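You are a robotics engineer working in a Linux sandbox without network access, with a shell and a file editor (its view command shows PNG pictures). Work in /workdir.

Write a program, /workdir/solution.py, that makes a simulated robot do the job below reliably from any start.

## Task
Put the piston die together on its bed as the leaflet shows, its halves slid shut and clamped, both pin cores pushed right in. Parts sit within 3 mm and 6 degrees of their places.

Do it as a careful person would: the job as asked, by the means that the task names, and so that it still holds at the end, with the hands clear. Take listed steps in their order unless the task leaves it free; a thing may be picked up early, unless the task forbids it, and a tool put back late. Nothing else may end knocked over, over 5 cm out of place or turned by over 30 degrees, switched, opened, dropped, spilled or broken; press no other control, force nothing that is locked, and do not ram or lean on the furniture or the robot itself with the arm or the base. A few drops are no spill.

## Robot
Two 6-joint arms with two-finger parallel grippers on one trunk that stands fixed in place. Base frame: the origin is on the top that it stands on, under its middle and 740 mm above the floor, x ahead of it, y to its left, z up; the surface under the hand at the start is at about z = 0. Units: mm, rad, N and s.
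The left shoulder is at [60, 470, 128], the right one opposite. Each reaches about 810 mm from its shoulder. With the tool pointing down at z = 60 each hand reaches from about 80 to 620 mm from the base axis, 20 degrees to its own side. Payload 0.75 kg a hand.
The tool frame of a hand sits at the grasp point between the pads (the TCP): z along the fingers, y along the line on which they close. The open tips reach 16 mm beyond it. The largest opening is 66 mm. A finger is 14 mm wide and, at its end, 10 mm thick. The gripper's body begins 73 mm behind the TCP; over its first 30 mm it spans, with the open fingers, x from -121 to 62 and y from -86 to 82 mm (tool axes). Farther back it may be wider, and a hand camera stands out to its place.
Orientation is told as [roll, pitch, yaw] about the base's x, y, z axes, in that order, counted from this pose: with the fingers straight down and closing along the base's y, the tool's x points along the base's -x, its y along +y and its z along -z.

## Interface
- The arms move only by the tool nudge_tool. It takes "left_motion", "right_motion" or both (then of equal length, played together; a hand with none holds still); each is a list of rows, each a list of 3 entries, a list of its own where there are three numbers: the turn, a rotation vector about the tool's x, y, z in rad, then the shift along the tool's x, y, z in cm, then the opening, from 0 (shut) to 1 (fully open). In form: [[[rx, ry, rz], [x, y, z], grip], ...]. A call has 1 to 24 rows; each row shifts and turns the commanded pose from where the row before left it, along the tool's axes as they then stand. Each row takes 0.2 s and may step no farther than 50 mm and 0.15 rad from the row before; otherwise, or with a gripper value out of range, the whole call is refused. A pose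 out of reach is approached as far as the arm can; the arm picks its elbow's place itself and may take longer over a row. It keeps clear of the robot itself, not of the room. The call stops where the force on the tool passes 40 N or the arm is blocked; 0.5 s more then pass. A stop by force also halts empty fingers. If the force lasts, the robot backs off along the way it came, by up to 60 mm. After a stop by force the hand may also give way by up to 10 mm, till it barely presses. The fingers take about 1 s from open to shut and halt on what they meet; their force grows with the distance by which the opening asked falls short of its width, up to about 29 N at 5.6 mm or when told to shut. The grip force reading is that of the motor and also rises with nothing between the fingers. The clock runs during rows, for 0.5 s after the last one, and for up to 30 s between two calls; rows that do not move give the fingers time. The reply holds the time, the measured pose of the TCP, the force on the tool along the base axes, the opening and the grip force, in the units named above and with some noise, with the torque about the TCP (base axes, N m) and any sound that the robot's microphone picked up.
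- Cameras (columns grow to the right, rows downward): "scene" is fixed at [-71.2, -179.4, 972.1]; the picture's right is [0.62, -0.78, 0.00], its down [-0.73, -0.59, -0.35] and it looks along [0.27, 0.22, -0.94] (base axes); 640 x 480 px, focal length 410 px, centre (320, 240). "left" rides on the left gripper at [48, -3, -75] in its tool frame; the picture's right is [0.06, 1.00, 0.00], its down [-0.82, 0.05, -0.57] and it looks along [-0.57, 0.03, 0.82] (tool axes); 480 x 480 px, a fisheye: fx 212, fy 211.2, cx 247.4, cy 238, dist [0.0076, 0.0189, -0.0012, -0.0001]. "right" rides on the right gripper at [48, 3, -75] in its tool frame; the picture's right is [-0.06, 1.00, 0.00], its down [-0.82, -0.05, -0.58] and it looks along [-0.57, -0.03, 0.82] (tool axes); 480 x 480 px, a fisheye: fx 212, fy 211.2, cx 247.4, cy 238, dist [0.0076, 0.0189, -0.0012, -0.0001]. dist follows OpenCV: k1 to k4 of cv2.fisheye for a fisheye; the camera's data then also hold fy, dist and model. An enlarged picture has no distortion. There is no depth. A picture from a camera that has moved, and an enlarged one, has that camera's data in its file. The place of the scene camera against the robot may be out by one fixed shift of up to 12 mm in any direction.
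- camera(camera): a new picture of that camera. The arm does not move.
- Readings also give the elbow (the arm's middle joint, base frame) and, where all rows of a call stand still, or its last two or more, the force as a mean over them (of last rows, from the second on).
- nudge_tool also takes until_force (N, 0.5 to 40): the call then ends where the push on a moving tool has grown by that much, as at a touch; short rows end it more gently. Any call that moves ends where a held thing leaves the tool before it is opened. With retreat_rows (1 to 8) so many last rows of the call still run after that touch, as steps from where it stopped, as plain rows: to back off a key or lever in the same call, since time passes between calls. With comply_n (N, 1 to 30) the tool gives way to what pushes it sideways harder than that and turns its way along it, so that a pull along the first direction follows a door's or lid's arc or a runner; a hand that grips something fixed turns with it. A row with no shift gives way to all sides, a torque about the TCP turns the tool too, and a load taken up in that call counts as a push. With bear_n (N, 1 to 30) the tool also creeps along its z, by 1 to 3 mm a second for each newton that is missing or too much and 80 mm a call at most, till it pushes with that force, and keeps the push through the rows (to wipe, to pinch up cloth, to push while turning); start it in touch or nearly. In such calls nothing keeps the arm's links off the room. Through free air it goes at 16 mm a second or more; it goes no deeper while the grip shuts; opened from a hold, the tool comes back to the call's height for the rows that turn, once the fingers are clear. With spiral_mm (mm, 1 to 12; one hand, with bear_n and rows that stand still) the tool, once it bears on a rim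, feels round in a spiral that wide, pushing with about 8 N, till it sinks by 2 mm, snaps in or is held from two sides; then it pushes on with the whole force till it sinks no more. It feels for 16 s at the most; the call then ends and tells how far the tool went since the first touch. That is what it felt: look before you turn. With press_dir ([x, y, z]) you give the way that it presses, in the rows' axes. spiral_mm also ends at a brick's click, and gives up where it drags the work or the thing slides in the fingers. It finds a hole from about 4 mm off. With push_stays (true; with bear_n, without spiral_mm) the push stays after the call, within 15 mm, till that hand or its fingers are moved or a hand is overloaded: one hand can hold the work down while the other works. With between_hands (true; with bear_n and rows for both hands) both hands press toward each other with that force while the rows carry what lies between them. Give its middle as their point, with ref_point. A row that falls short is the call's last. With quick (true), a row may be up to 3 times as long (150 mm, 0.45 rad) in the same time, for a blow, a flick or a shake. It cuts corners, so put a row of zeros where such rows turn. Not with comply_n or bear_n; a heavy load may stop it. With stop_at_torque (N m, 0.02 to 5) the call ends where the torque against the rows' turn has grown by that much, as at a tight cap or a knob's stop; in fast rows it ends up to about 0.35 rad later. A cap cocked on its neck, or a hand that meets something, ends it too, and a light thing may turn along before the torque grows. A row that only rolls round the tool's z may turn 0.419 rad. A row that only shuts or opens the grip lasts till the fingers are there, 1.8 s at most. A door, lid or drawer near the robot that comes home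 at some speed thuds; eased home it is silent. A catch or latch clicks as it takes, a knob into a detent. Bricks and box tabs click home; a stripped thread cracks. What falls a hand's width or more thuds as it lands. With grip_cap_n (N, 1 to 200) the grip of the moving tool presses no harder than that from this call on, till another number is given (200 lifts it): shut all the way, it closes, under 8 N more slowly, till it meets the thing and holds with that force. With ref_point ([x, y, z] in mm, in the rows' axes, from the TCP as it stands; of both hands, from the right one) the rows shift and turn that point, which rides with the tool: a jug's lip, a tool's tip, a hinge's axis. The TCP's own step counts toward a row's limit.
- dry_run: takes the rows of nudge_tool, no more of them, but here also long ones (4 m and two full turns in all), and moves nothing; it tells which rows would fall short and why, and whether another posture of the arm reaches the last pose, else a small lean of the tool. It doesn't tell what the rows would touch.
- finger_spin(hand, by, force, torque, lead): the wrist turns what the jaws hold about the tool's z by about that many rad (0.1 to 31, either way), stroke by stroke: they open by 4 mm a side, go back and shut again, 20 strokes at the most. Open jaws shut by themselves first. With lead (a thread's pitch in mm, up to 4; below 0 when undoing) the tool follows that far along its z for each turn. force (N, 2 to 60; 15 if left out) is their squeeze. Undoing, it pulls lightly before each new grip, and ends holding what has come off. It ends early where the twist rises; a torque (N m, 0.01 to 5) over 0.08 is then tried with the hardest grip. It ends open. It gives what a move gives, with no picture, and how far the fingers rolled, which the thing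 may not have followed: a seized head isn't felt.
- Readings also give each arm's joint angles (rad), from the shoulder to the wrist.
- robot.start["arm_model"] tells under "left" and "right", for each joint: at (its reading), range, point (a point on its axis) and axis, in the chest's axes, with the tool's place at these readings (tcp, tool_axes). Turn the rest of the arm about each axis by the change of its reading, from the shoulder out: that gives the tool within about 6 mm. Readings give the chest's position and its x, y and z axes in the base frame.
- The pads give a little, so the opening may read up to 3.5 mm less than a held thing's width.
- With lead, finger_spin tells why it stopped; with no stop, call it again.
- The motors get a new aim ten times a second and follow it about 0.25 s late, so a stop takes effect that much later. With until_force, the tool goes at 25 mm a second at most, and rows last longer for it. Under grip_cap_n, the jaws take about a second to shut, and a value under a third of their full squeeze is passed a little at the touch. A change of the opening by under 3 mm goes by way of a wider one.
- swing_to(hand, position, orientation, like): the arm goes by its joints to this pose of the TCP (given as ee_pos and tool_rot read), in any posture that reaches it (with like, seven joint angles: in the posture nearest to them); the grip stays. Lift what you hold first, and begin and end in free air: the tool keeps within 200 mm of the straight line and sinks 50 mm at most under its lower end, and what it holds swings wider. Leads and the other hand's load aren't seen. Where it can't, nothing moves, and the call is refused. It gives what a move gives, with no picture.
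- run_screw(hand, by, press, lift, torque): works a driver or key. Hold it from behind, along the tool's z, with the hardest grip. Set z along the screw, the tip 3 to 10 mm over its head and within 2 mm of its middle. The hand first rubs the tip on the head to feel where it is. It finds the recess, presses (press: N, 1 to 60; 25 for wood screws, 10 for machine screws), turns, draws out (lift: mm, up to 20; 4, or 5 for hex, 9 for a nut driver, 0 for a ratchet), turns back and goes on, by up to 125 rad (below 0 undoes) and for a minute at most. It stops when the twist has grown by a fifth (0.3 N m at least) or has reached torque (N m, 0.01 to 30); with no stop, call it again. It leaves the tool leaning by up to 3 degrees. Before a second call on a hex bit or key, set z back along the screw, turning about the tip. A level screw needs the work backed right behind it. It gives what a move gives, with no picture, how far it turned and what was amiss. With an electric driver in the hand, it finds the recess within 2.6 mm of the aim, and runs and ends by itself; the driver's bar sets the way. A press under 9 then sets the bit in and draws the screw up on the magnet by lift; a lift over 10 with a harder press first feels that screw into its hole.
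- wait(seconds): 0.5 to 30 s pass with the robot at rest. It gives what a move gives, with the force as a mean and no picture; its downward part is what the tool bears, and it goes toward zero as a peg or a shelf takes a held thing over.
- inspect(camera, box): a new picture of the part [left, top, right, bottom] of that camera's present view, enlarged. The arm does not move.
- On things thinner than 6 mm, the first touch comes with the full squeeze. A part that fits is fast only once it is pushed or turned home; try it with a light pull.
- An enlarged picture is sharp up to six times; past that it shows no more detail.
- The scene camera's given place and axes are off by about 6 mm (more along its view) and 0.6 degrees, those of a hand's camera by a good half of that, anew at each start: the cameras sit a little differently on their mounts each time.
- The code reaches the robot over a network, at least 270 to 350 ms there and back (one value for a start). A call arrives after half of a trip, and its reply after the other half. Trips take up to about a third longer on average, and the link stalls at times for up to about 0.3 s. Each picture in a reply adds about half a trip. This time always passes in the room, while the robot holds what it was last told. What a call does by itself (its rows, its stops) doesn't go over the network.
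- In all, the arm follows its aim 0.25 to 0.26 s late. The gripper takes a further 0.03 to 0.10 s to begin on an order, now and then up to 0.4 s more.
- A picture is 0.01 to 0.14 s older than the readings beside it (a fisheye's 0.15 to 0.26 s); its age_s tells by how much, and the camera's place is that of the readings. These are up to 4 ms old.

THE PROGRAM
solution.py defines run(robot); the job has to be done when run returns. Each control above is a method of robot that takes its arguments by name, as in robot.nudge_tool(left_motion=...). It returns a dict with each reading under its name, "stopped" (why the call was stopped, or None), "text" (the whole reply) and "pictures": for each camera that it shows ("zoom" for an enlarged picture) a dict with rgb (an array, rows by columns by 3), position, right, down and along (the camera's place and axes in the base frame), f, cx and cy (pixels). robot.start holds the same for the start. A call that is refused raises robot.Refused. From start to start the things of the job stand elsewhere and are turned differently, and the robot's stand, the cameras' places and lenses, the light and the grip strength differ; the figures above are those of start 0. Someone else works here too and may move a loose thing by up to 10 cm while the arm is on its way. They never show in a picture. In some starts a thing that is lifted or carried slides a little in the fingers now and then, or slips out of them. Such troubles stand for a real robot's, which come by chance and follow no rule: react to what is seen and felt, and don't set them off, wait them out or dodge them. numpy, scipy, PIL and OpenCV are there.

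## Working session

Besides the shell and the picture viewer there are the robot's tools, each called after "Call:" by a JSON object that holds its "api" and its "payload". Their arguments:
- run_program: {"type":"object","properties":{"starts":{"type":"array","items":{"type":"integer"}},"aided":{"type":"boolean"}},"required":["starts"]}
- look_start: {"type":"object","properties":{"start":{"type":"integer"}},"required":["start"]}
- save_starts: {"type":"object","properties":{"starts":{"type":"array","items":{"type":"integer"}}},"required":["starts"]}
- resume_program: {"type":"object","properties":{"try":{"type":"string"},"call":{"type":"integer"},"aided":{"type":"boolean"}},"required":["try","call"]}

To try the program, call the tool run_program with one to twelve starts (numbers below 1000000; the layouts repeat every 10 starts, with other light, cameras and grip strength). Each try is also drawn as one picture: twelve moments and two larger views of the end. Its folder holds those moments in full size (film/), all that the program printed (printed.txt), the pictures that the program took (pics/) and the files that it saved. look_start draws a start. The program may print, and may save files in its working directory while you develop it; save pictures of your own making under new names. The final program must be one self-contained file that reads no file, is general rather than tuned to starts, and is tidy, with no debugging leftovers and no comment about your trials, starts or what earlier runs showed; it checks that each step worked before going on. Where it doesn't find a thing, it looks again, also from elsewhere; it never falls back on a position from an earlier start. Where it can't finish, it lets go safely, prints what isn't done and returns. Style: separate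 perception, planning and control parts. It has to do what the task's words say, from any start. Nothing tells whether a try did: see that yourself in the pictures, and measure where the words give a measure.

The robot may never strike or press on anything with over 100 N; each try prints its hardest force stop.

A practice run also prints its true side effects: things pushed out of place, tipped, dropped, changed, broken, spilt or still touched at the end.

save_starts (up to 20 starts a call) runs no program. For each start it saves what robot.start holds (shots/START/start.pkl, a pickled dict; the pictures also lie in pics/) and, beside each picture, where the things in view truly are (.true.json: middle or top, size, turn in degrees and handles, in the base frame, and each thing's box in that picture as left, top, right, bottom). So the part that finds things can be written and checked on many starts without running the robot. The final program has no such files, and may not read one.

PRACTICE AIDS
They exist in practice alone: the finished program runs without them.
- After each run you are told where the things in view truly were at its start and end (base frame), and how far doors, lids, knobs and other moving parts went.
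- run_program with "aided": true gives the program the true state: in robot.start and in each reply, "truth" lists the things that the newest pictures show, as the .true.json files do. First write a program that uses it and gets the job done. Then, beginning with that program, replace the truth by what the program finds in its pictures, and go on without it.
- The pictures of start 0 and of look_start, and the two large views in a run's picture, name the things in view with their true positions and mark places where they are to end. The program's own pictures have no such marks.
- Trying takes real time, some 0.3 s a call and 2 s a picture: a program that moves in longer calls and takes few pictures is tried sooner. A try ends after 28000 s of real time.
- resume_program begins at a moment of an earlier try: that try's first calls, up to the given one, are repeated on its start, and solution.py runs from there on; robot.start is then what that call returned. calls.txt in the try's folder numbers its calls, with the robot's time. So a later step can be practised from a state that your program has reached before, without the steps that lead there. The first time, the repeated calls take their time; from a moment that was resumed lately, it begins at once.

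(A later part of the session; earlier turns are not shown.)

```bash
cd /workdir && cat src/35_find.py src/40_eye.py
```

```text
# =============================================================================================
# Perception: finding things and keeping track of them
# =============================================================================================

# How far a thing's place may be from the last estimate (mm and degrees, along and about x, y, z).
FIXED = (0.15, 0.15, 0.02, 0.01, 0.01, 0.1)
STANDING = (1.5, 1.5, 0.3, 0.2, 0.2, 1.5)
SEATED = (0.4, 0.4, 0.4, 0.7, 0.7, 0.7)
GUESSED = (6.0, 6.0, 0.3, 0.2, 0.2, 10.0)
FREE = (4.0, 4.0, 4.0, 6.0, 6.0, 6.0)


def covariance_of(spread):
    return np.linalg.inv(information_of(spread))


class Thing:
    """A part or fixture on the bench; its pose is None while it isn't known to lie anywhere."""

    def __init__(self, name):
        self.name, self.kind = name, KINDS[name]
        self.pose = self.covariance = self.drift = None
        self.loose = name != "bed" and name not in SEATS
        self.sighted = self.doubted = self.fitted = False

    def put(self, pose, spread, drift):
        self.pose, self.covariance, self.drift = pose, covariance_of(spread), drift
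        self.doubted = False

    def body(self, matched=True):
        placement = Placement(self.pose)
        if matched and self.drift is not None:
            placement.information = np.linalg.inv(self.covariance + covariance_of(self.drift))
        return Body(self.kind.mesh, placement, matched)

    @property
    def centre(self):
        return self.pose(self.kind.mesh.centre)


class View:
    """A picture, the camera's placement, and the bodies that ride with the camera."""

    def __init__(self, picture, camera, riders):
        self.picture, self.camera, self.riders = picture, camera, riders

    def fixed(self):
        camera = Placement(self.camera.pose)
        return View(self.picture, camera,
                    [Body(body.mesh, camera, False, body.offset) for body in self.riders])

    def with_bodies(self, bodies):
        return self.picture, self.camera, bodies + self.riders

    def pixels(self, points):
        return self.picture.project(self.camera.pose.inverse(points))

    def sees(self, pixels, known=()):
        """Whether a grid of pixels lies in the picture, clear of the gripper and known bodies."""
        grid = np.stack(np.meshgrid(*(np.arange(1.5, n, 4) for n in self.picture.size)), -1)
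        pose = self.camera.pose
        rays = self.picture.rays(grid.reshape(-1, 2)) @ pose.R.T
        clear = (cast(self.riders + list(known), pose.t, rays)[1] < 0).reshape(grid.shape[:2])
        near = self.picture.sample(cv2.blur(clear.astype(np.float32), (2, 2), anchor=(0, 0)), (pixels - 3.5) / 4)
        return (near > 0.8) & self.picture.shows(pixels)

    def colour_match(self, body, others):
        """How well the visible surface of a body has its colours, and how much of it is visible."""
        kind_points = body.mesh.points[body.mesh.fans]
        random = np.random.default_rng(0)
        area = np.linalg.norm(np.cross(*(kind_points[:, k] - kind_points[:, 0] for k in (1, 2))), axis=1)
        chosen = kind_points[random.choice(len(area), 400, p=area / area.sum())]
        points = body.pose((random.dirichlet([1, 1, 1], 400)[:, :, None] * chosen).sum(1))
        eye, pixels = self.camera.pose.t, self.pixels(points)
        rays = unit(points - eye)
        on_body = cast([body], eye, rays)[1] == 0
        _, owner, _, materials = cast([body] + others + self.riders, eye, rays)
        seen = (owner == 0) & self.picture.shows(pixels)
        likeness = np.zeros(len(points))
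        for material in np.unique(materials[seen]):
            own = seen & (materials == material)
            likeness[own] = self.picture.likeness(pixels[None, own], material)[0]
        return likeness.sum() / max(seen.sum(), 1), seen.sum() / max(on_body.sum(), 1)


def aim_camera(view, bodies, reach):
    """Turns the camera so that the bodies' edges shift onto the picture's."""
    points = EdgePoints(*view.with_bodies(bodies), 8.0)
    if len(points) > 20:
        middle = points.pixels().mean(0)
        old, new = view.picture.rays([middle, middle + best_shift(points, reach)])
        view.camera.pose = view.camera.pose @ Pose(R=turn(np.cross(new, old)))


def slide_body(view, body, others, reach, normal=None):
    """Shifts a body across the line of sight, or in a plane, onto the picture's edges."""
    points = EdgePoints(*view.with_bodies([body] + others), 4.0)
    if len(points) > 10:
        eye, centre = view.camera.pose.t, points.in_world().mean(0)
        pixel = view.pixels(centre) + best_shift(points, reach)
        ray = view.camera.pose.R @ view.picture.rays([pixel])[0]
        normal = unit(centre - eye) if normal is None else normal
        body.placement.pose = body.placement.pose.shifted(
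            eye + ray * ((centre - eye) @ normal) / (ray @ normal) - centre)


class Search:
    """Looks for a kind of thing in a view, by laying its outline over a map of the colours."""

    AREA = (-90.0, 560.0, -560.0, 560.0)

    def __init__(self, view, kind, height, known):
        self.eye, self.kind, self.height = view.camera.pose.t, kind, height
        x0, x1, y0, y1 = self.AREA
        self.corner, self.cell = np.array([x0, y0]), kind.spacing / 0.8
        self.reach = int(1.25 * kind.whole.radius / self.cell) + 6
        grid = np.stack(np.meshgrid(np.arange(x0, x1, self.cell), np.arange(y0, y1, self.cell),
                                    [height], indexing="ij"), -1)[:, :, 0]
        pixels = view.pixels(grid)
        seen = view.sees(pixels, known) & (unit(self.eye - grid)[..., 2] > 0.55)
        self.maps = {material: np.where(seen, view.picture.likeness(pixels, material),
                                        np.float32(0.55 if material == TABLE else 0.15))
                     for material in [TABLE, *np.unique(kind.looks[1])]}

    def _templates(self, pose, eye):
        """For each material, weights that reward it where it should show: the table's round about."""
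        points, materials, reach = pose(self.kind.looks[0]), self.kind.looks[1], self.reach
        order = np.argsort(points[:, 2])
        flat = eye + (points - eye) * (self.height - eye[2]) / np.minimum(points[:, 2:] - eye[2], -20)
        cells = np.rint((flat[order, :2] - pose(self.kind.whole.centre)[:2]) / self.cell)
        cells = np.clip(cells.astype(int) + reach, 0, 2 * reach)
        shown = np.zeros((2 * reach + 1,) * 2, np.uint8)
        shown[cells[:, 0], cells[:, 1]] = materials[order]
        inside = (shown != TABLE).astype(np.uint8)
        halo = cv2.dilate(inside, np.ones((9, 9))) > cv2.dilate(inside, np.ones((3, 3)))
        counts = {material: (shown == material).sum() for material in self.maps if material != TABLE}
        total = sum(math.sqrt(count) for count in counts.values())
        weights = {material: 0.5 * (shown == material) / (math.sqrt(max(count, 1)) * total)
                   for material, count in counts.items()}
        weights[TABLE] = 0.5 * (halo / halo.sum() - inside / inside.sum())
        return weights

    def _score(self, maps, weights):
        return sum(cv2.filter2D(maps[material], -1, weights[material].astype(np.float32),
                                borderType=cv2.BORDER_REPLICATE) for material in maps)

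    def _resting(self, R, cell, floor):
        middle = self.corner + self.cell * np.array(cell) - (R @ self.kind.whole.centre)[:2]
        return Pose(np.r_[middle, floor - (self.kind.whole.points @ R[2]).min()], R)

    def _seeds(self, turns, floor, count):
        """The cells where the thing, seen from straight above, fits best in some turn."""
        merit = np.max([self._score(self.maps, self._templates(self._resting(R, (0, 0), floor),
                                                               np.r_[self.corner, 1e5]))
                        for R in turns[::2]], 0)
        merit = cv2.GaussianBlur(merit, (0, 0), 1.0)
        peaks = np.argwhere(merit == cv2.dilate(merit, np.ones((self.reach // 2 * 2 + 1,) * 2)))
        return [cell for cell in peaks[np.argsort(-merit[tuple(peaks.T)])[:count]]
                if merit[tuple(cell)] > 0.6 * merit.max()]

    def matches(self, turns, floor, seeds=4):
        """(score, pose) of the best place round each seed for each turn."""
        found, play = [], self.reach // 2
        for cell in self._seeds(turns, floor, seeds):
            low = np.maximum(cell - self.reach - play, 0)
            window = tuple(slice(*ends) for ends in zip(low, cell + self.reach + play + 1))
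            maps = {material: image[window] for material, image in self.maps.items()}
            for R in turns:
                score = self._score(maps, self._templates(self._resting(R, cell, floor), self.eye))
                best = low + np.unravel_index(score.argmax(), score.shape)
                found.append((float(score.max()), self._resting(R, best, floor)))
        return found


def turns_of(kind, rest=np.eye(3), span=360.0):
    """The different turns of a thing that rests this way up."""
    upright = abs(rest[2, 2]) > 0.9
    if upright and kind.repeats == 0:
        return [rest]
    span = min(span, 360.0 / kind.repeats if upright else 360.0)
    count = math.ceil(span / np.clip(800 / kind.whole.radius, 6, 20))
    return [about_z(span * ((k + 0.5) / count - 0.5)) @ rest for k in range(count)]


def candidates(views, kind, turns, known, floor=0.0, count=5):
    """The likeliest distinct poses of a kind of thing in the views, beside the known bodies."""
    height = floor + np.ptp(kind.whole.points @ turns[0][2]) / 2
    found = [match for view in views for match in Search(view, kind, height, known).matches(turns, floor)]
    best = []
    for score, pose in sorted(found, key=lambda match: -match[0]):
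        apart = [pose.minus(other) for other in best]
        if score > 0.25 and all(np.linalg.norm(step[:3]) > 12 or np.linalg.norm(step[3:]) > 0.5
                                for step in apart):
            best.append(pose)
        if len(best) == count:
            break
    return best


def judge(views, mesh, placement, others, reaches=(8, 4, 3)):
    """Fits a body to views whose cameras are known. Gives its share of edges that are found
    and how well its colours match, in the views that show enough of it."""
    body = Body(mesh, placement)
    views = [view.fixed() for view in views]
    views = [view for view in views if view.colour_match(body, others)[1] > 0.25]
    if not views:
        return 0.0, 0.0
    point_sets = fit([view.with_bodies([body] + others) for view in views], reaches, 3.0)
    hit, sought = np.sum([points.support(body) for points in point_sets], 0)
    colour, visible = np.array([view.colour_match(body, others) for view in views]).T
    return hit / max(sought, 15), float(colour @ visible / max(visible.sum(), 1e-6))


def find_leaflet(views, known):
    """The leaflet's pose: its foot is where, ahead of the bed, bare table gives way to paper."""
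    cell, corner = 4.0, np.array([200.0, -480.0])
    grid = np.stack(np.meshgrid(np.arange(corner[0], 660, cell), np.arange(corner[1], 481, cell),
                                [0.0], indexing="ij"), -1)[:, :, 0]
    paper, count = 0.0, 0.3
    for view in views:
        pixels = view.pixels(grid)
        seen = view.sees(pixels, known)
        paper = paper + seen * (view.picture.likeness(pixels, CREAM) - view.picture.likeness(pixels, TABLE))
        count = count + seen
    paper = np.float32(paper / count)
    offsets = np.stack(np.meshgrid(np.arange(-40, 41), np.arange(-70, 71), [0], indexing="ij"), -1)[:, :, 0]
    best = (0.0, None)
    for yaw in np.arange(-26, 26.1, 1.5):
        x, y, _ = np.moveaxis(cell * offsets @ about_z(yaw), -1, 0)
        card, round_about = (x > 0) & (x < 30) & (abs(y) < 214), (abs(x) < 30) & (abs(y) < 260)
        score = cv2.filter2D(paper, -1, np.float32(2.0 * card - round_about) / round_about.sum(),
                             borderType=cv2.BORDER_CONSTANT)
        if score.max() > best[0]:
            x, y = corner + cell * np.array(np.unravel_index(score.argmax(), score.shape))
            best = (score.max(), placed(x, y, 0, yaw))
    return best[1] if best[0] > 0.15 else None
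# =============================================================================================
# Perception: the camera on a hand
# =============================================================================================

# How far a held thing may have moved in the fingers, along and about the tool's axes.
GRIPPED = (0.3, 0.3, 0.5, 0.7, 1.2, 0.7)
CLOSED_ON = (1.5, 1.5, 0.4, 2.0, 2.0, 4.0)
SLIPPED = (1.5, 0.6, 4.0, 2.0, 8.0, 2.0)


class Bench:
    """What is known of the things on the table."""

    def __init__(self):
        self.bed, self.leaflet = Thing("bed"), None
        self.things = [self.bed]

    def add(self, name):
        self.things.append(Thing(name))
        return self.things[-1]

    def known(self, *but):
        return [thing for thing in self.things if thing.pose is not None and thing not in but]

    def scenery(self, *but):
        card = [Body(KINDS["leaflet"].mesh, Placement(self.leaflet), False)] if self.leaflet else []
        return card + [thing.body(False) for thing in self.known(*but) if not thing.doubted]

    def find(self, thing, views, rests=(np.eye(3),), floor=0.0):
        """Seeks a thing that lies one of these ways up. A rack brings its parts with it."""
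        kind, others, best = thing.kind, self.scenery(thing), (0.0, None)
        for rest in rests:
            for pose in candidates(views, kind, turns_of(kind, rest), others, floor):
                placement = Placement(pose, GUESSED)
                edges, colour = judge(views, kind.whole, placement, others)
                if edges > 0.62 and colour > 0.5 and edges + colour > best[0]:
                    best = (edges + colour, placement.pose)
                if best[0] > 1.5:
                    break
        if best[0]:
            thing.put(best[1], (2.0, 2.0, 0.3, 0.2, 0.2, 2.0), STANDING if thing.loose else FIXED)
            for name, seat in SEATS.get(thing.name, []):
                self.add(name).put(thing.pose @ seat, (2.0, 2.0, 0.4, 0.7, 0.7, 2.0), SEATED)
        return best[0] > 0


def gripper_bodies(placement, tool, gap, matched=False):
    """The gripper's bodies, where the tool has this pose within the placement."""
    sides = [tool @ side @ Pose([0, gap / 2, 0]) for side in (Pose(), MIRROR)]
    return ([Body(FINGER, placement, matched, side) for side in sides]
            + [Body(KNUCKLE, placement, False, side) for side in sides]
            + [Body(PALM, placement, False, tool)])


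class Eye:
    """Keeps an arm's calibration, the things' places and the held thing's pose up to date."""

    def __init__(self, robot, bench, arm):
        self.robot, self.bench, self.arm, self.calibration = robot, bench, arm, arm.calibration
        self.lens, self.last = Picture(robot.start["pictures"][arm.hand]), None
        self.finger_pictures = []
        self.measure_fingers(self.lens)

    def snap(self, focus=None, size=170):
        """A new view: the whole picture, or the part round a point enlarged."""
        arm = self.arm
        if focus is None:
            data = self.robot.camera(camera=arm.hand)["pictures"][arm.hand]
        else:
            pixel = self.lens.project(self.calibration.camera(arm.angles).pose.inverse(focus))
            corner = np.clip(pixel - size / 2, 60, 420 - size).astype(int)
            box = np.r_[corner, corner + size].tolist()
            data = self.robot.inspect(camera=arm.hand, box=box)["pictures"]["zoom"]
        picture = Picture(data, self.lens.table, focus is None)
        if focus is None:
            self.lens = picture
        arm.note_picture(data)
        camera, tool = self.calibration.camera(arm.angles), self.calibration.camera_in_tool.inverse
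        riders = gripper_bodies(camera, tool, arm.gap)
        if arm.held:
            riders.append(Body(arm.held.kind.mesh, camera, False, tool @ arm.hold))
        self.last = View(picture, camera, riders)
        return self.last

    def locate(self, view, widen=1.0):
        """Fits the camera and the known things to a view. Tells whether that worked."""
        things = self.bench.known()
        bodies = [thing.body(not thing.doubted) for thing in things]
        spread = np.sqrt(np.diag(np.linalg.inv(view.camera.information)))
        reach = widen * 3 * view.picture.focal[0] * (spread[:3].max() / 200 + spread[3:].max())
        aim_camera(view, bodies, int(np.clip(reach, 8, 60)))
        points, = fit([view.with_bodies(bodies)], (8 * widen, 4, 3), 5.0)
        hit, sought = points.support()
        if hit < 30 or hit < 0.5 * sought:
            view.camera.pose = view.camera.prior
            return False
        self.calibration.learn(self.arm.angles, view.camera)
        for thing, body in zip(things, bodies):
            hit, sought = points.support(body)
            thing.sighted = sought >= 12 and hit >= 0.55 * sought
            if thing.sighted and thing.drift is not None:
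                thing.pose, thing.covariance = body.pose, body.placement.covariance
            elif thing.loose and sought >= 25 and hit < 0.35 * sought:
                thing.doubted = True
        return True

    def locate_by_bed(self, view):
        """Finds the bed in a view whose camera may be far from where it is thought to be."""
        bed, forecast = self.bench.bed, view.camera.pose
        for apparent in candidates([view], bed.kind, turns_of(bed.kind, span=48), [], count=3):
            placement = Placement(bed.pose or apparent, None if bed.pose else (40, 40, 0.01, 0.01, 0.01, 20))
            view.camera.pose = placement.pose @ apparent.inverse @ forecast
            body = Body(bed.kind.mesh, placement)
            aim_camera(view, [body], 20)
            hit, sought = fit([view.with_bodies([body])], (16, 12, 8, 5, 3), 4.0)[0].support()
            if hit > 60 and hit > 0.65 * sought:
                bed.pose = body.pose
                view.camera.information = self.calibration.loosen_base(self.arm.angles)
                view.camera.prior = forecast
                fit([view.with_bodies([bed.body()])], (4, 3), 4.0)
                self.calibration.learn(self.arm.angles, view.camera)
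                return True
        view.camera.pose = forecast
        return False

    def look(self, focus=None):
        """Takes a picture and learns from it. Gives the view, or None if it couldn't be placed."""
        view = self.snap(focus)
        located = self.calibration.anchored and (self.locate(view) or self.locate(view, 2.5))
        if not located and focus is None:
            located = self.locate_by_bed(view)
        return view if located else None

    def measure_fingers(self, picture):
        """Learns where the empty fingers lie before the camera: first from their bare outline."""
        self.finger_pictures.append((picture, self.arm.gap))
        mount, camera, fits = self.calibration.mount, Placement(Pose()), []
        for first, reaches in ((Pose(), (24, 16, 10, 5)), (self.calibration.fingers, (4,))):
            placement = Placement(Pose(), (4.0, 4.0, 4.0, 0.4, 0.4, 0.4))
            placement.pose = mount.inverse @ first @ mount
            views = [(picture, camera, gripper_bodies(placement, mount.inverse, gap, True))
                     for picture, gap in self.finger_pictures]
            fit([(picture.without_dark(), *rest) for picture, *rest in views], reaches, 4.0)
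            fits.append((sum(points.support()[0] for points in fit(views, (3, 2), 4.0)), placement))
        self.calibration.fingers = mount @ max(fits, key=lambda one: one[0])[1].pose @ mount.inverse

    def _fit_held(self, view, spread, reaches, first=Pose()):
        """Fits the held part to a view. Gives its edges found and sought, and its pose in the tool."""
        arm, camera = self.arm, Placement(view.camera.pose)
        tool = camera.pose @ self.calibration.camera_in_tool.inverse
        placement = Placement(tool @ Pose(PAD), spread, tool.R)
        placement.pose = placement.pose @ first
        body = Body(arm.held.kind.mesh, placement, True, Pose(-PAD) @ arm.gripped)
        others = self.bench.scenery() + gripper_bodies(Placement(tool), Pose(), arm.gap)
        points, = fit([(view.picture, camera, [body] + others)], reaches, 4.0)
        return (*points.support(within=1.6), tool.inverse @ body.pose)

    def see_held(self, view, spread=GRIPPED):
        """Finds how the held part lies in the fingers. Tells whether it shows there."""
        arm = self.arm
        hit, sought, arm.hold = self._fit_held(view, spread, (8, 5, 3))
        firsts = [Pose()] if hit > 0.6 * sought else [
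            Pose([0, 0, z], about_y(lean)) for z in (0, 4) for lean in (0, -12, 12)]
        slipped = max((self._fit_held(view, SLIPPED, (16, 10, 6, 3), first) for first in firsts),
                      key=lambda one: one[0] / (one[1] + 20))
        if slipped[0] / (slipped[1] + 20) > hit / (sought + 20) + 0.08:
            hit, sought, arm.hold = slipped
            arm.gripped = arm.hold
        return hit > max(15, 0.4 * sought)
```

```bash
cd /workdir && cat src/45_plan.py src/50_control.py
```

```text
# =============================================================================================
# Planning: grasps and routes
# =============================================================================================

ALL_ROUND = tuple(range(0, 360, 15))
ALONG_X, ALONG_Y = (90, 270), (0, 180)
LEANS = (0, 10, -10, 20, -20, 32, -32)

# For each part: where the fingertips close on it, at which turns about its z, its width there,
# and the leans of the hand about the line of closing.
GRIPS = {
    "side core": [((0, 8.0, 21.0), ALONG_X, 36.0, LEANS)],
    "wedge core": [((0, 0, 21.0), ALONG_X, 38.2, LEANS)],
    "left half": [((0, 31.0, 42.0), ALONG_Y, 10.0, LEANS[:5])],
    "right half": [((0, -31.0, 42.0), ALONG_Y, 10.0, LEANS[:5])],
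    "clamp": [((0, 0, 26.5), ALONG_X, 15.8, LEANS), ((0, 0, 24.0), ALONG_Y, 30.0, LEANS)],
    "pin core": [((0, 0, 10.0), ALONG_Y, 21.2, [90 + lean for lean in LEANS])],
    "dowel": [((0, 0, 23.5), ALL_ROUND, 9.9, LEANS)],
    "ring insert": [((0, 0, 7.0), ALL_ROUND, 51.8, LEANS[:5])],
    "foam filter": [((0, 0, 13.5), ALL_ROUND, 24.0, LEANS)],
    "crown die": [((0, 0, 17.0), ALL_ROUND, 37.7, LEANS)],
    "pouring cup": [((0, 0, 35.0), ALL_ROUND, 41.5, LEANS)],
    "feeder sleeve": [((0, 0, 27.0), ALL_ROUND, 26.1, LEANS)],
}

HULLS = [Mesh(moved(finger_faces(), Pose([0, 0, FINGERTIPS[2] - 16]))), KNUCKLE]
BODY_HULLS = [Mesh(prism(rectangle(-121, 62, -86, 86), -135, -71, BLACK)),
              Mesh(prism(oblong(55, 55), -260, -135, BLACK))]


def robot_points():
    """Points on the trunk's pole and on the arms' bases, in the base frame."""
    pole = [at_height(circle(radius, -0.17 * max(z - 40, 0)), z)
            for z in range(0, 420, 8) for radius in [52 if z < 40 else 36 if z < 100 else 22]]
    bases = [at_height(circle(radius, 60, y, 72), z) for y in (-470, 470)
             for z in range(0, 200, 8) for radius in ((105, 95, 85, 75) if z < 24 else (70,))]
    return np.concatenate(pole + bases)


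ROBOT_POINTS = robot_points()


class Obstacles:
    """Points on all that the gripper must keep clear of."""

    def __init__(self, bench, base, *but):
        low = [thing.pose(thing.kind.points) for thing in bench.known(*but)]
        tall = [base(ROBOT_POINTS)] + ([bench.leaflet(KINDS["leaflet"].points)] if bench.leaflet else [])
        self.low, self.tall = np.concatenate(low + [np.zeros((1, 3))]), np.concatenate(tall)

    @staticmethod
    def _distance(points, tool, opening):
        local = tool.inverse(points[np.abs(points[:, :2] - tool.t[:2]).max(1) < 230])
        beside = np.c_[local[:, 0], np.abs(local[:, 1]) - opening / 2, local[:, 2]]
        least = 30.0
        for hulls, cloud in ((HULLS, beside), (BODY_HULLS, local)):
            for hull in hulls:
                near = cloud[((cloud > hull.low - least) & (cloud < hull.high + least)).all(1)]
                if len(near):
                    least = min(least, (near @ hull.normals.T - hull.offsets).max(1).min())
        return least

    def room(self, tool, opening):
        """How far the gripper is from the things and the table, and, less a margin, from the rest."""
        lowest = min(tool(hull.points + [0, side * opening / 2, 0])[:, 2].min()
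                     for hull in HULLS[:1] + BODY_HULLS for side in (-1, 1))
        return min(self._distance(self.low, tool, opening), 3 * lowest, self.headroom(tool, opening))

    def headroom(self, tool, opening):
        return (self._distance(self.tall, tool, opening) - 4) / 2

    def height_near(self, *places):
        """The height of the tallest thing near the line through the places."""
        tops = [0.0]
        for start, end in zip(places, places[1:]):
            along = np.clip((self.low[:, :2] - start[:2]) @ unit(end[:2] - start[:2]),
                            0, np.linalg.norm(end[:2] - start[:2]))
            off = self.low[:, :2] - start[:2] - along[:, None] * unit(end[:2] - start[:2])
            tops.append(self.low[np.linalg.norm(off, axis=1) < 100, 2].max(initial=0))
        return max(tops)


def line(start, end, step=35.0):
    """Poses along a straight move, one for each row."""
    change = end.minus(start)
    count = math.ceil(max(np.linalg.norm(change[:3]) / step, np.linalg.norm(change[3:]) / 0.12,
                          1e-6))
    return [start.toward(end, k / count) for k in range(1, count + 1)]


def posture_for(calibration, pose):
    """The joint angles for a pose with the elbow up and the forearm unrolled."""
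    linkage = calibration.linkage
    reach = (pose.t - 200 * pose.R[:, 2] - linkage.points[1])[:2]
    home = (linkage.points[4] - linkage.points[1])[:2]
    waist = linkage.home[0] + linkage.axes[0, 2] * math.radians(wrap(math.degrees(
        math.atan2(reach[1], reach[0]) - math.atan2(home[1], home[0]))))
    guess = np.array([waist, 0.0, 1.6, 0.0, 1.5, 0.0])
    tool, jacobian = linkage.forward(guess)
    twist = tool.R.T @ pose.R
    guess[5] = math.radians(Pose(R=twist).yaw) * np.sign(jacobian[3:, 5] @ tool.R[:, 2])
    angles = calibration.angles_for(pose, guess)
    angles[5] = wrap(angles[5], 2 * math.pi)
    return angles


def strain(calibration, pose):
    """How near a pose takes the arm to the ends of its joints: 0 if far, infinite if beyond."""
    angles = posture_for(calibration, pose)
    margins = np.min([angles - calibration.linkage.range[:, 0], calibration.linkage.range[:, 1] - angles], 0)
    margins[2] = min(margins[2], 0.6 * angles[2] - 0.1)
    missed = np.linalg.norm(calibration.tool(angles).t - pose.t) > 1
    return math.inf if missed or margins.min() < 0.08 else 12 * np.maximum(0.35 - margins, 0).sum()


def sweep(calibration, start, end):
    """Poses along the straight line from start to end, turning each joint the way that it can."""
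    first, last = posture_for(calibration, start), posture_for(calibration, end)
    change = end.minus(start)
    count = 1 + math.ceil(max(np.linalg.norm(change[:3]) / 38, np.linalg.norm(change[3:]) / 0.125,
                              abs(last[5] - first[5]) / 0.14))
    shares = np.r_[(np.arange(count) + 0.5) / count, 1]
    turns = [calibration.tool(first + share * (last - first)).R for share in shares[:-1]] + [end.R]
    return [Pose(start.t + share * change[:3], R) for share, R in zip(shares, turns)]


def route(calibration, obstacles, start, end, hanging, opening):
    """Poses from start to end: up, over the things and round the tall obstacles, and down."""
    middle = np.array([200.0, np.clip((start.t[1] + end.t[1]) / 2, -220, 220), 0.0])
    best = (-math.inf, None)
    for stops in ([], [start.R], [end.R], [start.R, end.R]):
        corners = [start] + [Pose(middle, R) for R in stops] + [end]
        height = obstacles.height_near(*(corner.t for corner in corners)) + hanging + 25
        corners = [corner.shifted(UP * max(0.0, height - corner.t[2])) for corner in corners]
        over = [pose for here, there in zip(corners, corners[1:]) for pose in sweep(calibration, here, there)]
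        room = min(obstacles.headroom(pose, opening) for pose in over)
        if room > best[0] + 1:
            best = (room, line(start, corners[0], 25) + over + line(corners[-1], end, 20))
        if room > min(8, *(obstacles.headroom(corners[k], opening) - 1 for k in (0, -1))):
            break
    return best[1]


class Grasp:
    """A way to move a part: the tool's pose on it, and the turn about its z that it is to end with."""

    def __init__(self, cost, pose, width, opening, spin):
        self.cost, self.pose, self.width, self.opening, self.spin = cost, pose, width, opening, spin

    @property
    def release(self):
        return min(self.width + 7, FULL_GAP)


def levelled(thing):
    """A thing's pose; a round one that lies is rolled so that its y is level and its x points down."""
    if thing.kind.repeats or thing.pose.tilt < 45 or thing.pose.tilt > 135:
        return thing.pose
    across = unit(np.cross(UP, thing.pose.R[:, 2]))
    return Pose(thing.pose.t, np.c_[np.cross(across, thing.pose.R[:, 2]), across, thing.pose.R[:, 2]])


def plan_grasps(calibration, obstacles, thing, places):
    """Ways to take a thing from where it lies through the places, the best first."""
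    costs = {}

    def cost_of(tool, opening, rises):
        key = (*np.round(tool.t, 1), *np.round(tool.R, 2).flat, opening)
        if key not in costs:
            lean = 180 - tool.tilt
            costs[key] = math.inf if lean > 50 else lean / 8 + max(
                strain(calibration, tool.shifted(UP * rise)) for rise in (0, 65))
            if math.isfinite(costs[key]):
                room = min(obstacles.room(tool.shifted(UP * rise), opening) for rise in rises)
                costs[key] += 16 / (min(room, 10) + 1) if room > 0.3 else 40 - 4 * room
        return costs[key]

    grasps, repeats = [], thing.kind.repeats
    for point, spins, width, leans in GRIPS[thing.name]:
        for spin, lean in itertools.product(spins, leans):
            R = about_z(spin) @ POINTING_DOWN @ about_y(lean)
            grasp = Grasp(0, Pose(point - R @ PAD, R), width, None, None)
            grasp.cost, grasp.opening = min(
                (cost_of(thing.pose @ grasp.pose, opening, (0, 8, 20, 40)) + extra, opening)
                for opening, extra in ((min(width + 14, FULL_GAP), 0), (grasp.release, 2)))
            if math.isfinite(grasp.cost):
                cost, grasp.spin = min(
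                    (max(cost_of(place @ placed(yaw=turned_by) @ grasp.pose, grasp.release, (0, 10, 25))
                         for place in places), turned_by)
                    for turned_by in (range(0, 360, 360 // repeats) if repeats else ALL_ROUND))
                grasp.cost += cost
                grasps.append(grasp)
    return sorted((grasp for grasp in grasps if grasp.cost < 75), key=lambda grasp: grasp.cost)
# =============================================================================================
# Control: moving a soft arm with sticky joints to where it should be
# =============================================================================================

class Friction:
    """How far each joint trails its command: the middle and the half-width of its dead band."""

    def __init__(self):
        self.middle = np.zeros(6)
        self.width = np.array([2.3, 14.0, 8.0, 3.5, 4.5, 2.7]) / 1000
        self.covariance = np.array([np.diag([0.01, 0.3 * width]) ** 2 for width in self.width])

    def lead(self, way):
        return self.middle + way * self.width

    def learn(self, lag, way, driven, travel):
        self.covariance[:, 0, 0] += 0.0012 ** 2 + (0.03 * travel) ** 2
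        self.covariance[:, 1, 1] += (0.02 * self.width) ** 2
        slopes = np.c_[np.ones(6), way]
        spread = np.einsum("jab,jb->ja", self.covariance, slopes)
        gain = spread / ((spread * slopes).sum(1) + 0.001 ** 2)[:, None] * driven[:, None]
        step = gain * (lag - self.lead(way))[:, None]
        self.middle = self.middle + step[:, 0]
        self.width = np.clip(self.width + step[:, 1], 0.0005, 0.04)
        self.covariance -= gain[:, :, None] * spread[:, None, :]

    def forget(self):
        self.middle = np.zeros(6)
        self.covariance[:, 0, 0] += 0.01 ** 2


def row(step, opening):
    return [turn_vector(step.R).tolist(), (step.t / 10).tolist(), float(np.clip(opening / FULL_GAP, 0, 1))]


class Arm:
    """One arm and its gripper. All poses are true poses of the tool, as far as they are known."""

    def __init__(self, robot, hand):
        self.robot, self.hand = robot, hand
        self.calibration = Calibration(robot.start, hand)
        self.linkage = self.calibration.linkage
        self.friction = Friction()
        self._note(robot.start)
        self.aim, self.way = self.angles, np.zeros(6)
        self.opening = FULL_GAP
        self.held = self.hold = self.gripped = None

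    @property
    def pose(self):
        return self.calibration.tool(self.angles)

    def _note(self, reply):
        angles = np.array(reply[self.hand + "_joint angles"], float)[self.linkage.moving]
        self.angles = self.linkage.inverse(read_tool(reply, self.hand), angles)
        self.gap = reply[self.hand + "_finger_gap"]
        self.stopped, self.force = reply["stopped"], np.array(reply[self.hand + "_contact_force"])

    def note_picture(self, data):
        """A picture's camera data are the newest reading of the arm's pose."""
        tool = read_camera(data) @ self.calibration.mount.inverse
        self.angles = self.linkage.inverse(tool, self.angles)

    def _rows(self, aims, opening):
        rows, last = [], self.linkage.forward(self.aim)[0]
        for aim in aims:
            pose = self.linkage.forward(aim)[0]
            change = pose.minus(last)
            count = int(max(np.linalg.norm(change[:3]) / 49, np.linalg.norm(change[3:]) / 0.147)) + 1
            for left in range(count, 0, -1):
                following = last.toward(pose, 1 / left)
                step, last = last.inverse @ following, following
                rows.append(row(step, opening))
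        return rows

    def _send(self, aims, **options):
        """Plays the joint aims; tells whether the arm got through all of them."""
        rows = self._rows(aims, self.opening)
        for first in range(0, len(rows), 24):
            reply = self.robot.nudge_tool(**{self.hand + "_motion": rows[first:first + 24]}, **options)
            self._note(reply)
            if self.stopped or "out of reach" in reply["text"] or "would meet" in reply["text"]:
                self.aim = self.angles
                self.friction.forget()
                return False
        self.aim = aims[-1]
        return True

    def follow(self, poses, opening=None, touching=False, **options):
        """Leads each joint through its dead band so that the tool passes through the poses."""
        self.opening = self.opening if opening is None else opening
        before = self.angles
        self.calibration.travel(np.linalg.norm(poses[-1].minus(self.pose) * [1, 1, 1, 100, 100, 100]))
        aims, aim, reached, driven = [], self.aim, self.angles, np.zeros(6, bool)
        for pose in poses:
            target = self.calibration.angles_for(pose, reached)
            moves = np.abs(target - reached) > 0.0009
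            self.way = np.where(moves, np.sign(target - reached), self.way)
            aim = np.where(moves, target + self.friction.lead(self.way), aim)
            reached, driven = np.where(moves, target, reached), driven | moves
            aims.append(aim)
        through = self._send(aims, **options)
        if through and not touching:
            self.friction.learn(self.aim - self.angles, self.way, driven,
                                np.linalg.norm(self.angles - before))
        return through

    def go(self, pose, step=35.0, **options):
        return self.follow(line(self.pose, pose, step), **options)

    def settle(self, pose, tolerance=0.6, tries=3):
        """Corrects what is left of the way to a pose, but doesn't climb for a small error."""
        for _ in range(tries):
            miss = pose.minus(self.pose)
            if np.linalg.norm(miss[:2]) < tolerance and -tolerance < miss[2] < 1.5 + tolerance:
                return
            self.follow([pose.shifted(-UP * (miss[2] if 0 < miss[2] < 1.5 + tolerance else 0))] * 2)

    def can_follow(self, poses):
        """Asks the robot whether the arm gets through the poses without meeting itself."""
        rows, last, angles = [], self.linkage.forward(self.aim)[0], self.angles
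        for number, pose in enumerate(poses):
            angles = self.calibration.angles_for(pose, angles)
            if (len(poses) - 1 - number) % math.ceil(len(poses) / 24) == 0:
                following = self.linkage.forward(angles)[0]
                step, last = last.inverse @ following, following
                rows.append(row(step, self.opening))
        try:
            return "fall short" not in self.robot.dry_run(**{self.hand + "_motion": rows})["text"]
        except self.robot.Refused:
            return False

    def relax(self):
        """Takes the strain out of the joints, where they stand."""
        self.way = np.zeros(6)
        return self._send([self.angles + self.friction.middle])

    def grip(self, opening, rows=1, **options):
        self.opening = opening
        return self._send([self.aim] * rows, **options)
```

```bash
cd /workdir && cat src/60_skills.py src/70_job.py dev/log.py dev/trace.py; cat dev/opts.py
```

```text
# =============================================================================================
# Control: picking parts up and fitting them
# =============================================================================================

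class Trouble(Exception):
    """A step went wrong in a way that calls for a new start of it."""


class Seat:
    """Where a part belongs. It goes in along `way`, and meets its mouth `entry` mm before the end.
    The fingers let go `short` mm before the end; a half is then slid from `slide` mm away."""

    def __init__(self, label, name, frame, pose, entry, way=(0, 0, -1), short=0.0, slide=(0, 0, 0)):
        self.label, self.name, self.frame, self.local = label, name, frame, pose
        self.entry, self.short, self.thing = entry, short, None
        self.local_way, self.local_slide = np.array(way, float), np.array(slide, float)

    @property
    def pose(self):
        return self.frame() @ self.local

    @property
    def way(self):
        return self.frame().R @ self.local_way

    def before(self, distance):
        """The part's pose so far before the end of its way in."""
        return self.pose.shifted(self.frame().R @ self.local_slide - distance * self.way)

    def miss(self, pose):
        """How far a part at this pose is from home: short of it, beside it (mm), turned (degrees)."""
        kind, relative = KINDS[self.name], self.pose.inverse @ pose
        shift = self.pose(kind.mesh.centre) - pose(kind.mesh.centre)
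        if kind.repeats != 1:
            shift = self.pose.t - pose.t
        spun = wrap(relative.yaw, 360 / kind.repeats) if kind.repeats else 0.0
        short = shift @ self.way
        return short, np.linalg.norm(shift - short * self.way), math.hypot(relative.tilt, spun)


class Hand:
    """An arm with its camera, and what they can do together."""

    def __init__(self, robot, bench, side):
        self.bench, self.arm = bench, Arm(robot, side)
        self.eye, self.calibration = Eye(robot, bench, self.arm), self.arm.calibration
        self.sign, self.parked = 1 if side == "left" else -1, False

    def obstacles(self, *but):
        return Obstacles(self.bench, self.calibration.base, *but)

    def route(self, start, end, load=None):
        hanging = FINGERTIPS[2] if load is None else max(FINGERTIPS[2], -(load @ start.R[2]).min())
        return route(self.calibration, self.obstacles(), start, end, hanging, FULL_GAP)

    def travel(self, pose, opening=None):
        arm, self.parked = self.arm, False
        load = arm.hold(arm.held.kind.mesh.points) if arm.held else None
        if not arm.follow(self.route(arm.pose, pose, load) + [pose], opening):
            raise Trouble("the arm was stopped on its way")

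    def over(self, x, y, z, yaw):
        """A pose of the tool pointing down, given for the left hand and mirrored for the right."""
        return self.calibration.base @ Pose([x, self.sign * y, z], about_z(self.sign * yaw) @ POINTING_DOWN)

    def park(self):
        if not self.parked:
            self.travel(self.over(260, 400, 220, 0), FULL_GAP)
        self.parked = True

    def look_at_hand(self):
        return self.eye.look(self.arm.pose(FINGERTIPS + [6, 0, 6]))

    def pick(self, thing, grasp):
        arm = self.arm
        top = thing.pose(thing.kind.mesh.points)[:, 2].max() - (thing.pose @ grasp.pose)(FINGERTIPS)[2]
        self.travel((thing.pose @ grasp.pose).shifted(UP * (top + 40)), grasp.opening)
        self.eye.look()
        for rise in (top + 4, 3):
            if not thing.sighted:
                raise Trouble(f"the {thing.name} isn't where it was")
            arm.go((thing.pose @ grasp.pose).shifted(UP * rise), 10)
            self.look_at_hand()
        arm.go(thing.pose @ grasp.pose)
        arm.settle(thing.pose @ grasp.pose, 0.8, 2)
        lying, thing.pose = thing.pose, None
        arm.grip(0, 2)
        if not grasp.width - 4.5 < arm.gap < grasp.width + 2.5:
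            thing.pose, thing.doubted = lying, True
            self.let_go(grasp.opening)
            raise Trouble(f"the fingers missed the {thing.name}")
        arm.held, arm.gripped = thing, arm.pose.inverse @ lying
        arm.gripped = arm.hold = arm.gripped.shifted([0, -arm.gripped(grasp.pose(PAD))[1], 0])
        self.eye.see_held(self.look_at_hand() or self.eye.last, CLOSED_ON)
        arm.gripped = arm.hold
        arm.relax()
        arm.follow([arm.pose.shifted(UP * rise) for rise in (2, 5, 10, 16, 24, 34, 45)], touching=True)
        self.check_held()

    def check_held(self):
        arm = self.arm
        if arm.gap < 4:
            thing, arm.held = arm.held, None
            raise Trouble(f"the {thing.name} slipped out of the fingers")

    def let_go(self, opening, rise=30):
        arm = self.arm
        arm.relax()
        if arm.held:
            arm.held.put(arm.pose @ arm.hold, FREE, SEATED)
        arm.held = None
        arm.grip(opening, 2)
        arm.go(arm.pose.shifted(UP * rise), 8)

    def watch(self, wide=False):
        """The held part's pose on the bench, from a new picture."""
        self.check_held()
        if wide:
            self.eye.look()
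        self.eye.see_held(self.look_at_hand() or self.eye.last)
        return self.arm.pose @ self.arm.hold

    def tool_for(self, seat, grasp, distance):
        return seat.before(distance) @ placed(yaw=grasp.spin) @ self.arm.hold.inverse

    def line_up(self, seat, grasp):
        """Brings the held part to just before the seat's mouth."""
        arm = self.arm
        for gap in (7.0, 3.5, 2.5, 2.0, 1.5):
            arm.go(self.tool_for(seat, grasp, seat.entry + gap), 6)
            self.watch()
            miss = self.tool_for(seat, grasp, seat.entry).minus(arm.pose)
            tip = seat.before(0).t + seat.way * 0 - arm.pose.t
            off = miss[:3] + np.cross(miss[3:], seat.before(seat.entry).t - arm.pose.t)
            self.note("line", gap, off, np.degrees(miss[3:]))
            if gap < 7 and np.linalg.norm(off - seat.way * (off @ seat.way)) < 0.6:
                break

    def note(self, *words):
        pass

    def insert(self, seat, grasp):
        arm = self.arm
        sideways = abs(seat.way[2]) < 0.5
        self.travel(self.tool_for(seat, grasp, seat.entry + (12 if sideways else 25)).shifted(UP * 20 * sideways))
        self.watch(wide=True)
        for attempt in range(4):
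            self.line_up(seat, grasp)
            arm.go(self.tool_for(seat, grasp, seat.short - 3), 2.5, touching=True)
            short = (seat.before(0).t - self.watch().t) @ seat.way
            self.note("pushed", short, arm.force)
            if short < seat.short + 1.5:
                break
            arm.go(self.tool_for(seat, grasp, seat.entry + 8), 4, touching=True)
            self.watch()
        if seat.local_slide.any():
            arm.relax()
            here = arm.pose
            end = (seat.pose @ arm.hold.inverse).shifted(-3 * unit(seat.frame().R @ seat.local_slide))
            arm.go(end, 3, touching=True)
            self.note("slid", seat.miss(self.watch()), arm.force)
        thing = arm.held
        self.let_go(grasp.release)
        return thing
# =============================================================================================
# The job
# =============================================================================================

# Where a hand goes to look over its side of the table: x, y, z, turn, and the fingers' opening.
OUTLOOKS = [(215, 150, 215, -20, 66), (320, 270, 200, -20, 35), (110, 190, 190, -80, 15)]
RACKS = {"left": ["core rack", "pin rack"], "right": ["dowel rack", "pin rack"]}
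LOOSE = ["left half", "right half", "crown die", "clamp", "clamp", "pouring cup", "foam filter",
         "feeder sleeve", "ring insert"]


class Job:
    def __init__(self, robot):
        self.bench = Bench()
        self.hands = [Hand(robot, self.bench, side) for side in ("right", "left")]
        self.make_seats()

    def make_seats(self):
        bed, die = self.bed_frame, self.die_frame
        self.seats = [
            Seat("right side core", "side core", bed, placed(0, 0, DISC_TOP, 180), 14),
            Seat("left side core", "side core", bed, placed(0, 0, DISC_TOP), 14),
            Seat("wedge core", "wedge core", bed, placed(0, 0, DISC_TOP), 31.5 + 14),
            Seat("left half", "left half", bed, placed(0, 0, BED_TOP), 8, slide=(0, 32, 0)),
            Seat("right half", "right half", bed, placed(0, 0, BED_TOP), 8, slide=(0, -32, 0)),
            Seat("far clamp", "clamp", die, placed(51, 0, 27), 18.4),
            Seat("near clamp", "clamp", die, placed(-77, 0, 27), 18.4),
            Seat("left pin core", "pin core", die, Pose([0, 43.9, 19.4], LYING), 26, (0, -1, 0)),
            Seat("right pin core", "pin core", die, Pose([0, -43.9, 19.4], LYING.T), 26, (0, 1, 0)),
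            Seat("ring insert", "ring insert", die, placed(0, 0, 37.6), 10, short=6.5),
            Seat("left dowel", "dowel", die, placed(28.8, 26, 35), 12.6),
            Seat("right dowel", "dowel", die, placed(28.8, -26, 35), 12.6),
            Seat("foam filter", "foam filter", die, placed(-50, 0, 37.6), 10),
            Seat("crown die", "crown die", die, placed(0, 0, HALF_HEIGHT), 18),
            Seat("pouring cup", "pouring cup", die, placed(-50, 0, HALF_HEIGHT), 6.5),
            Seat("feeder sleeve", "feeder sleeve", self.crown_frame, placed(0, 0, 9.8), 13.6),
        ]

    def named(self, name):
        return [thing for thing in self.bench.things if thing.name == name]

    def bed_frame(self):
        return self.bench.bed.pose

    def die_frame(self):
        left, right = self.named("left half")[0].pose, self.named("right half")[0].pose
        middle = left.toward(right, 0.5)
        return placed(*middle.t[:2], BED_TOP, middle.yaw)

    def crown_frame(self):
        return self.named("crown die")[0].pose

    def use(self, hand):
        for other in self.hands:
            if other is not hand:
                other.park()
        return hand

    def survey(self):
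        bench, views = self.bench, []
        for hand in self.hands:
            self.use(hand)
            racks, own = [bench.add(name) for name in RACKS[hand.arm.hand]], []
            for *place, opening in OUTLOOKS:
                hand.travel(hand.over(*place), opening)
                view = hand.eye.look()
                hand.eye.measure_fingers(hand.eye.last.picture)
                own += [view] if view else []
                for rack in racks:
                    if rack.pose is None:
                        bench.find(rack, own)
            views += own
        bench.leaflet = find_leaflet(views, bench.scenery())
        for name in LOOSE:
            bench.find(bench.add(name), views)

    def choose(self, seat):
        """The part for a seat, the hand to move it and the grasp."""
        things = [thing for thing in self.named(seat.name) if not thing.fitted and thing.pose is not None]
        thing = min(things, key=lambda thing: np.linalg.norm(thing.centre - seat.before(100).t))
        thing.pose = levelled(thing)
        places = [seat.before(seat.short), seat.pose.shifted(-seat.short * seat.way), seat.before(seat.entry + 12)]
        for hand in sorted(self.hands, key=lambda hand: -hand.sign * (thing.centre[1] - seat.pose.t[1] / 2)):
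            grasps = plan_grasps(hand.calibration, hand.obstacles(thing), thing, places)
            if grasps:
                self.use(hand)
            for grasp in grasps[:8]:
                start, end = thing.pose @ grasp.pose, places[0] @ placed(yaw=grasp.spin) @ grasp.pose
                if hand.arm.can_follow(hand.route(hand.arm.pose, start) + hand.route(start, end)):
                    return thing, hand, grasp
        raise Trouble(f"no grasp reaches the {seat.name}")

    def fit(self, seat):
        thing, hand, grasp = self.choose(seat)
        hand.note("grasp", hand.arm.hand, grasp.cost, (thing.pose @ grasp.pose).R[:, 0], (seat.pose @ placed(yaw=grasp.spin) @ grasp.pose).R[:, 0])
        hand.pick(thing, grasp)
        hand.insert(seat, grasp)
        thing.fitted, seat.thing = True, thing
        thing.pose = thing.pose.shifted(seat.way * seat.short)
        hand.look_at_hand()
        hand.eye.look()
        hand.note("done", thing.sighted, np.array(seat.miss(thing.pose)))


def run(robot):
    job = Job(robot)
    job.survey()
    for seat in job.seats:
        job.fit(seat)


import pickle as _pickle
class Log:
    def __init__(s,robot): s.robot=robot; s.items=[('start',{},robot.start)]; s.start=robot.start; s.Refused=robot.Refused; s.tag=''
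    def __getattr__(s,name):
        def f(**k):
            r=getattr(s.robot,name)(**k); r['tag']=s.tag; s.items.append((name,k,r)); return r
        return f
    def save(s): _pickle.dump(s.items,open('log.pkl','wb'))
np.set_printoptions(precision=2,suppress=True,linewidth=170)


# ---- development tail: trace, checkpoints, overlays
import os as _os, time as _time, traceback as _tb
np.set_printoptions(precision=2,suppress=True,linewidth=170)
RESUME=None; STOP=99; OVERLAYS=True
if _os.path.exists('/workdir/dev/opts.py'): exec(open('/workdir/dev/opts.py').read())
_G=globals(); _L=None
def _calls(): return _L.base+len(_L.items)-1
def _note(self,*w): print(f'  [{_calls()}]',*[f'{x:.2f}' if isinstance(x,float) else np.array(x) if isinstance(x,tuple) else x for x in w],flush=True)
Hand.note=_note
class _P(_pickle.Pickler):
    def persistent_id(s,o):
        if isinstance(o,type) and _G.get(o.__name__) is o and o.__module__==Job.__module__: return 'g:'+o.__name__
        if isinstance(o,Kind): return 'k:'+o.name
        if isinstance(o,Log): return 'r:'
        if isinstance(o,View): return 'n:'
class _U(_pickle.Unpickler):
    def persistent_load(s,i): return {'g':lambda n:_G[n],'k':lambda n:KINDS[n],'r':lambda n:_L,'n':lambda n:None}[i[0]](i[2:])
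def _overlay(ps,im):
    hit=((ps.trust>0.1)&(np.abs(ps.misses())<1.5)).any(1) if len(ps) else []
    for u,h in zip(ps.pixels(),hit):
        x,y=np.rint(u).astype(int); im[max(y,0):y+1+(not h),max(x,0):x+1]=(0,255,0) if h else (255,0,255)
def _dump(eye,view):
    if not OVERLAYS: return
    im=(255*(view.picture.rgb/255.)**.7).astype(np.uint8); a=eye.arm; cam=Placement(view.camera.pose); tool=cam.pose@eye.calibration.camera_in_tool.inverse
    b=[Body(t.kind.mesh,Placement(t.pose)) for t in eye.bench.known()]+gripper_bodies(Placement(tool),Pose(),a.gap)
    if a.held: b.append(Body(a.held.kind.mesh,Placement(tool@a.hold)))
    if eye.bench.known(): _overlay(fit([(view.picture,cam,b)],(3,),5)[0],im)
    cv2.putText(im,str(_calls()),(4,16),0,.5,(255,255,0),1); cv2.imwrite(f'ov_{_calls():04d}.png',im[...,::-1])
_look=Eye.look; _see=Eye.see_held
def _look2(self,focus=None):
    v=_look(self,focus)
    if v is None: print(f'  [{_calls()}] look failed')
    if not self.arm.held or focus is None: _dump(self,self.last)
    return v
def _see2(self,view,*a):
    old=self.arm.hold; anchor=self.arm.gripped; ok=_see(self,view,*a); d=(self.arm.hold@Pose(old.inverse(PAD))).minus(Pose(PAD,old.R))
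    if not ok or np.linalg.norm(d[:3])>.5 or np.linalg.norm(d[3:])>.02: print(f'  [{_calls()}] held',ok,'slip' if anchor is not self.arm.gripped else '',d[:3],np.degrees(d[3:]),self.arm.gap)
    _dump(self,view); return ok
Eye.look=_look2; Eye.see_held=_see2
def run(robot):
    global _L
    _L=robot=Log(robot); robot.base=0; first=0
    try:
        if RESUME:
            job,robot.base,first=_U(open(RESUME,'rb')).load(); old=job.seats; job.make_seats()
            for a,b in zip(old,job.seats): b.thing=a.thing
        else:
            job=Job(robot); job.survey(); print('survey:',[t.name for t in job.bench.things if t.pose is None],job.bench.bed.pose.t,job.bench.bed.pose.yaw)
        for n,seat in list(enumerate(job.seats))[first:STOP]:
            with open(f'ck{n}.pkl','wb') as f: _P(f).dump((job,_calls(),n))
            print(f'== {n} {seat.label} at call {_calls()}'); robot.tag=seat.label; job.fit(seat)
    except Exception: _tb.print_exc()
    finally: robot.save()cat: dev/opts.py: No such file or directory
```

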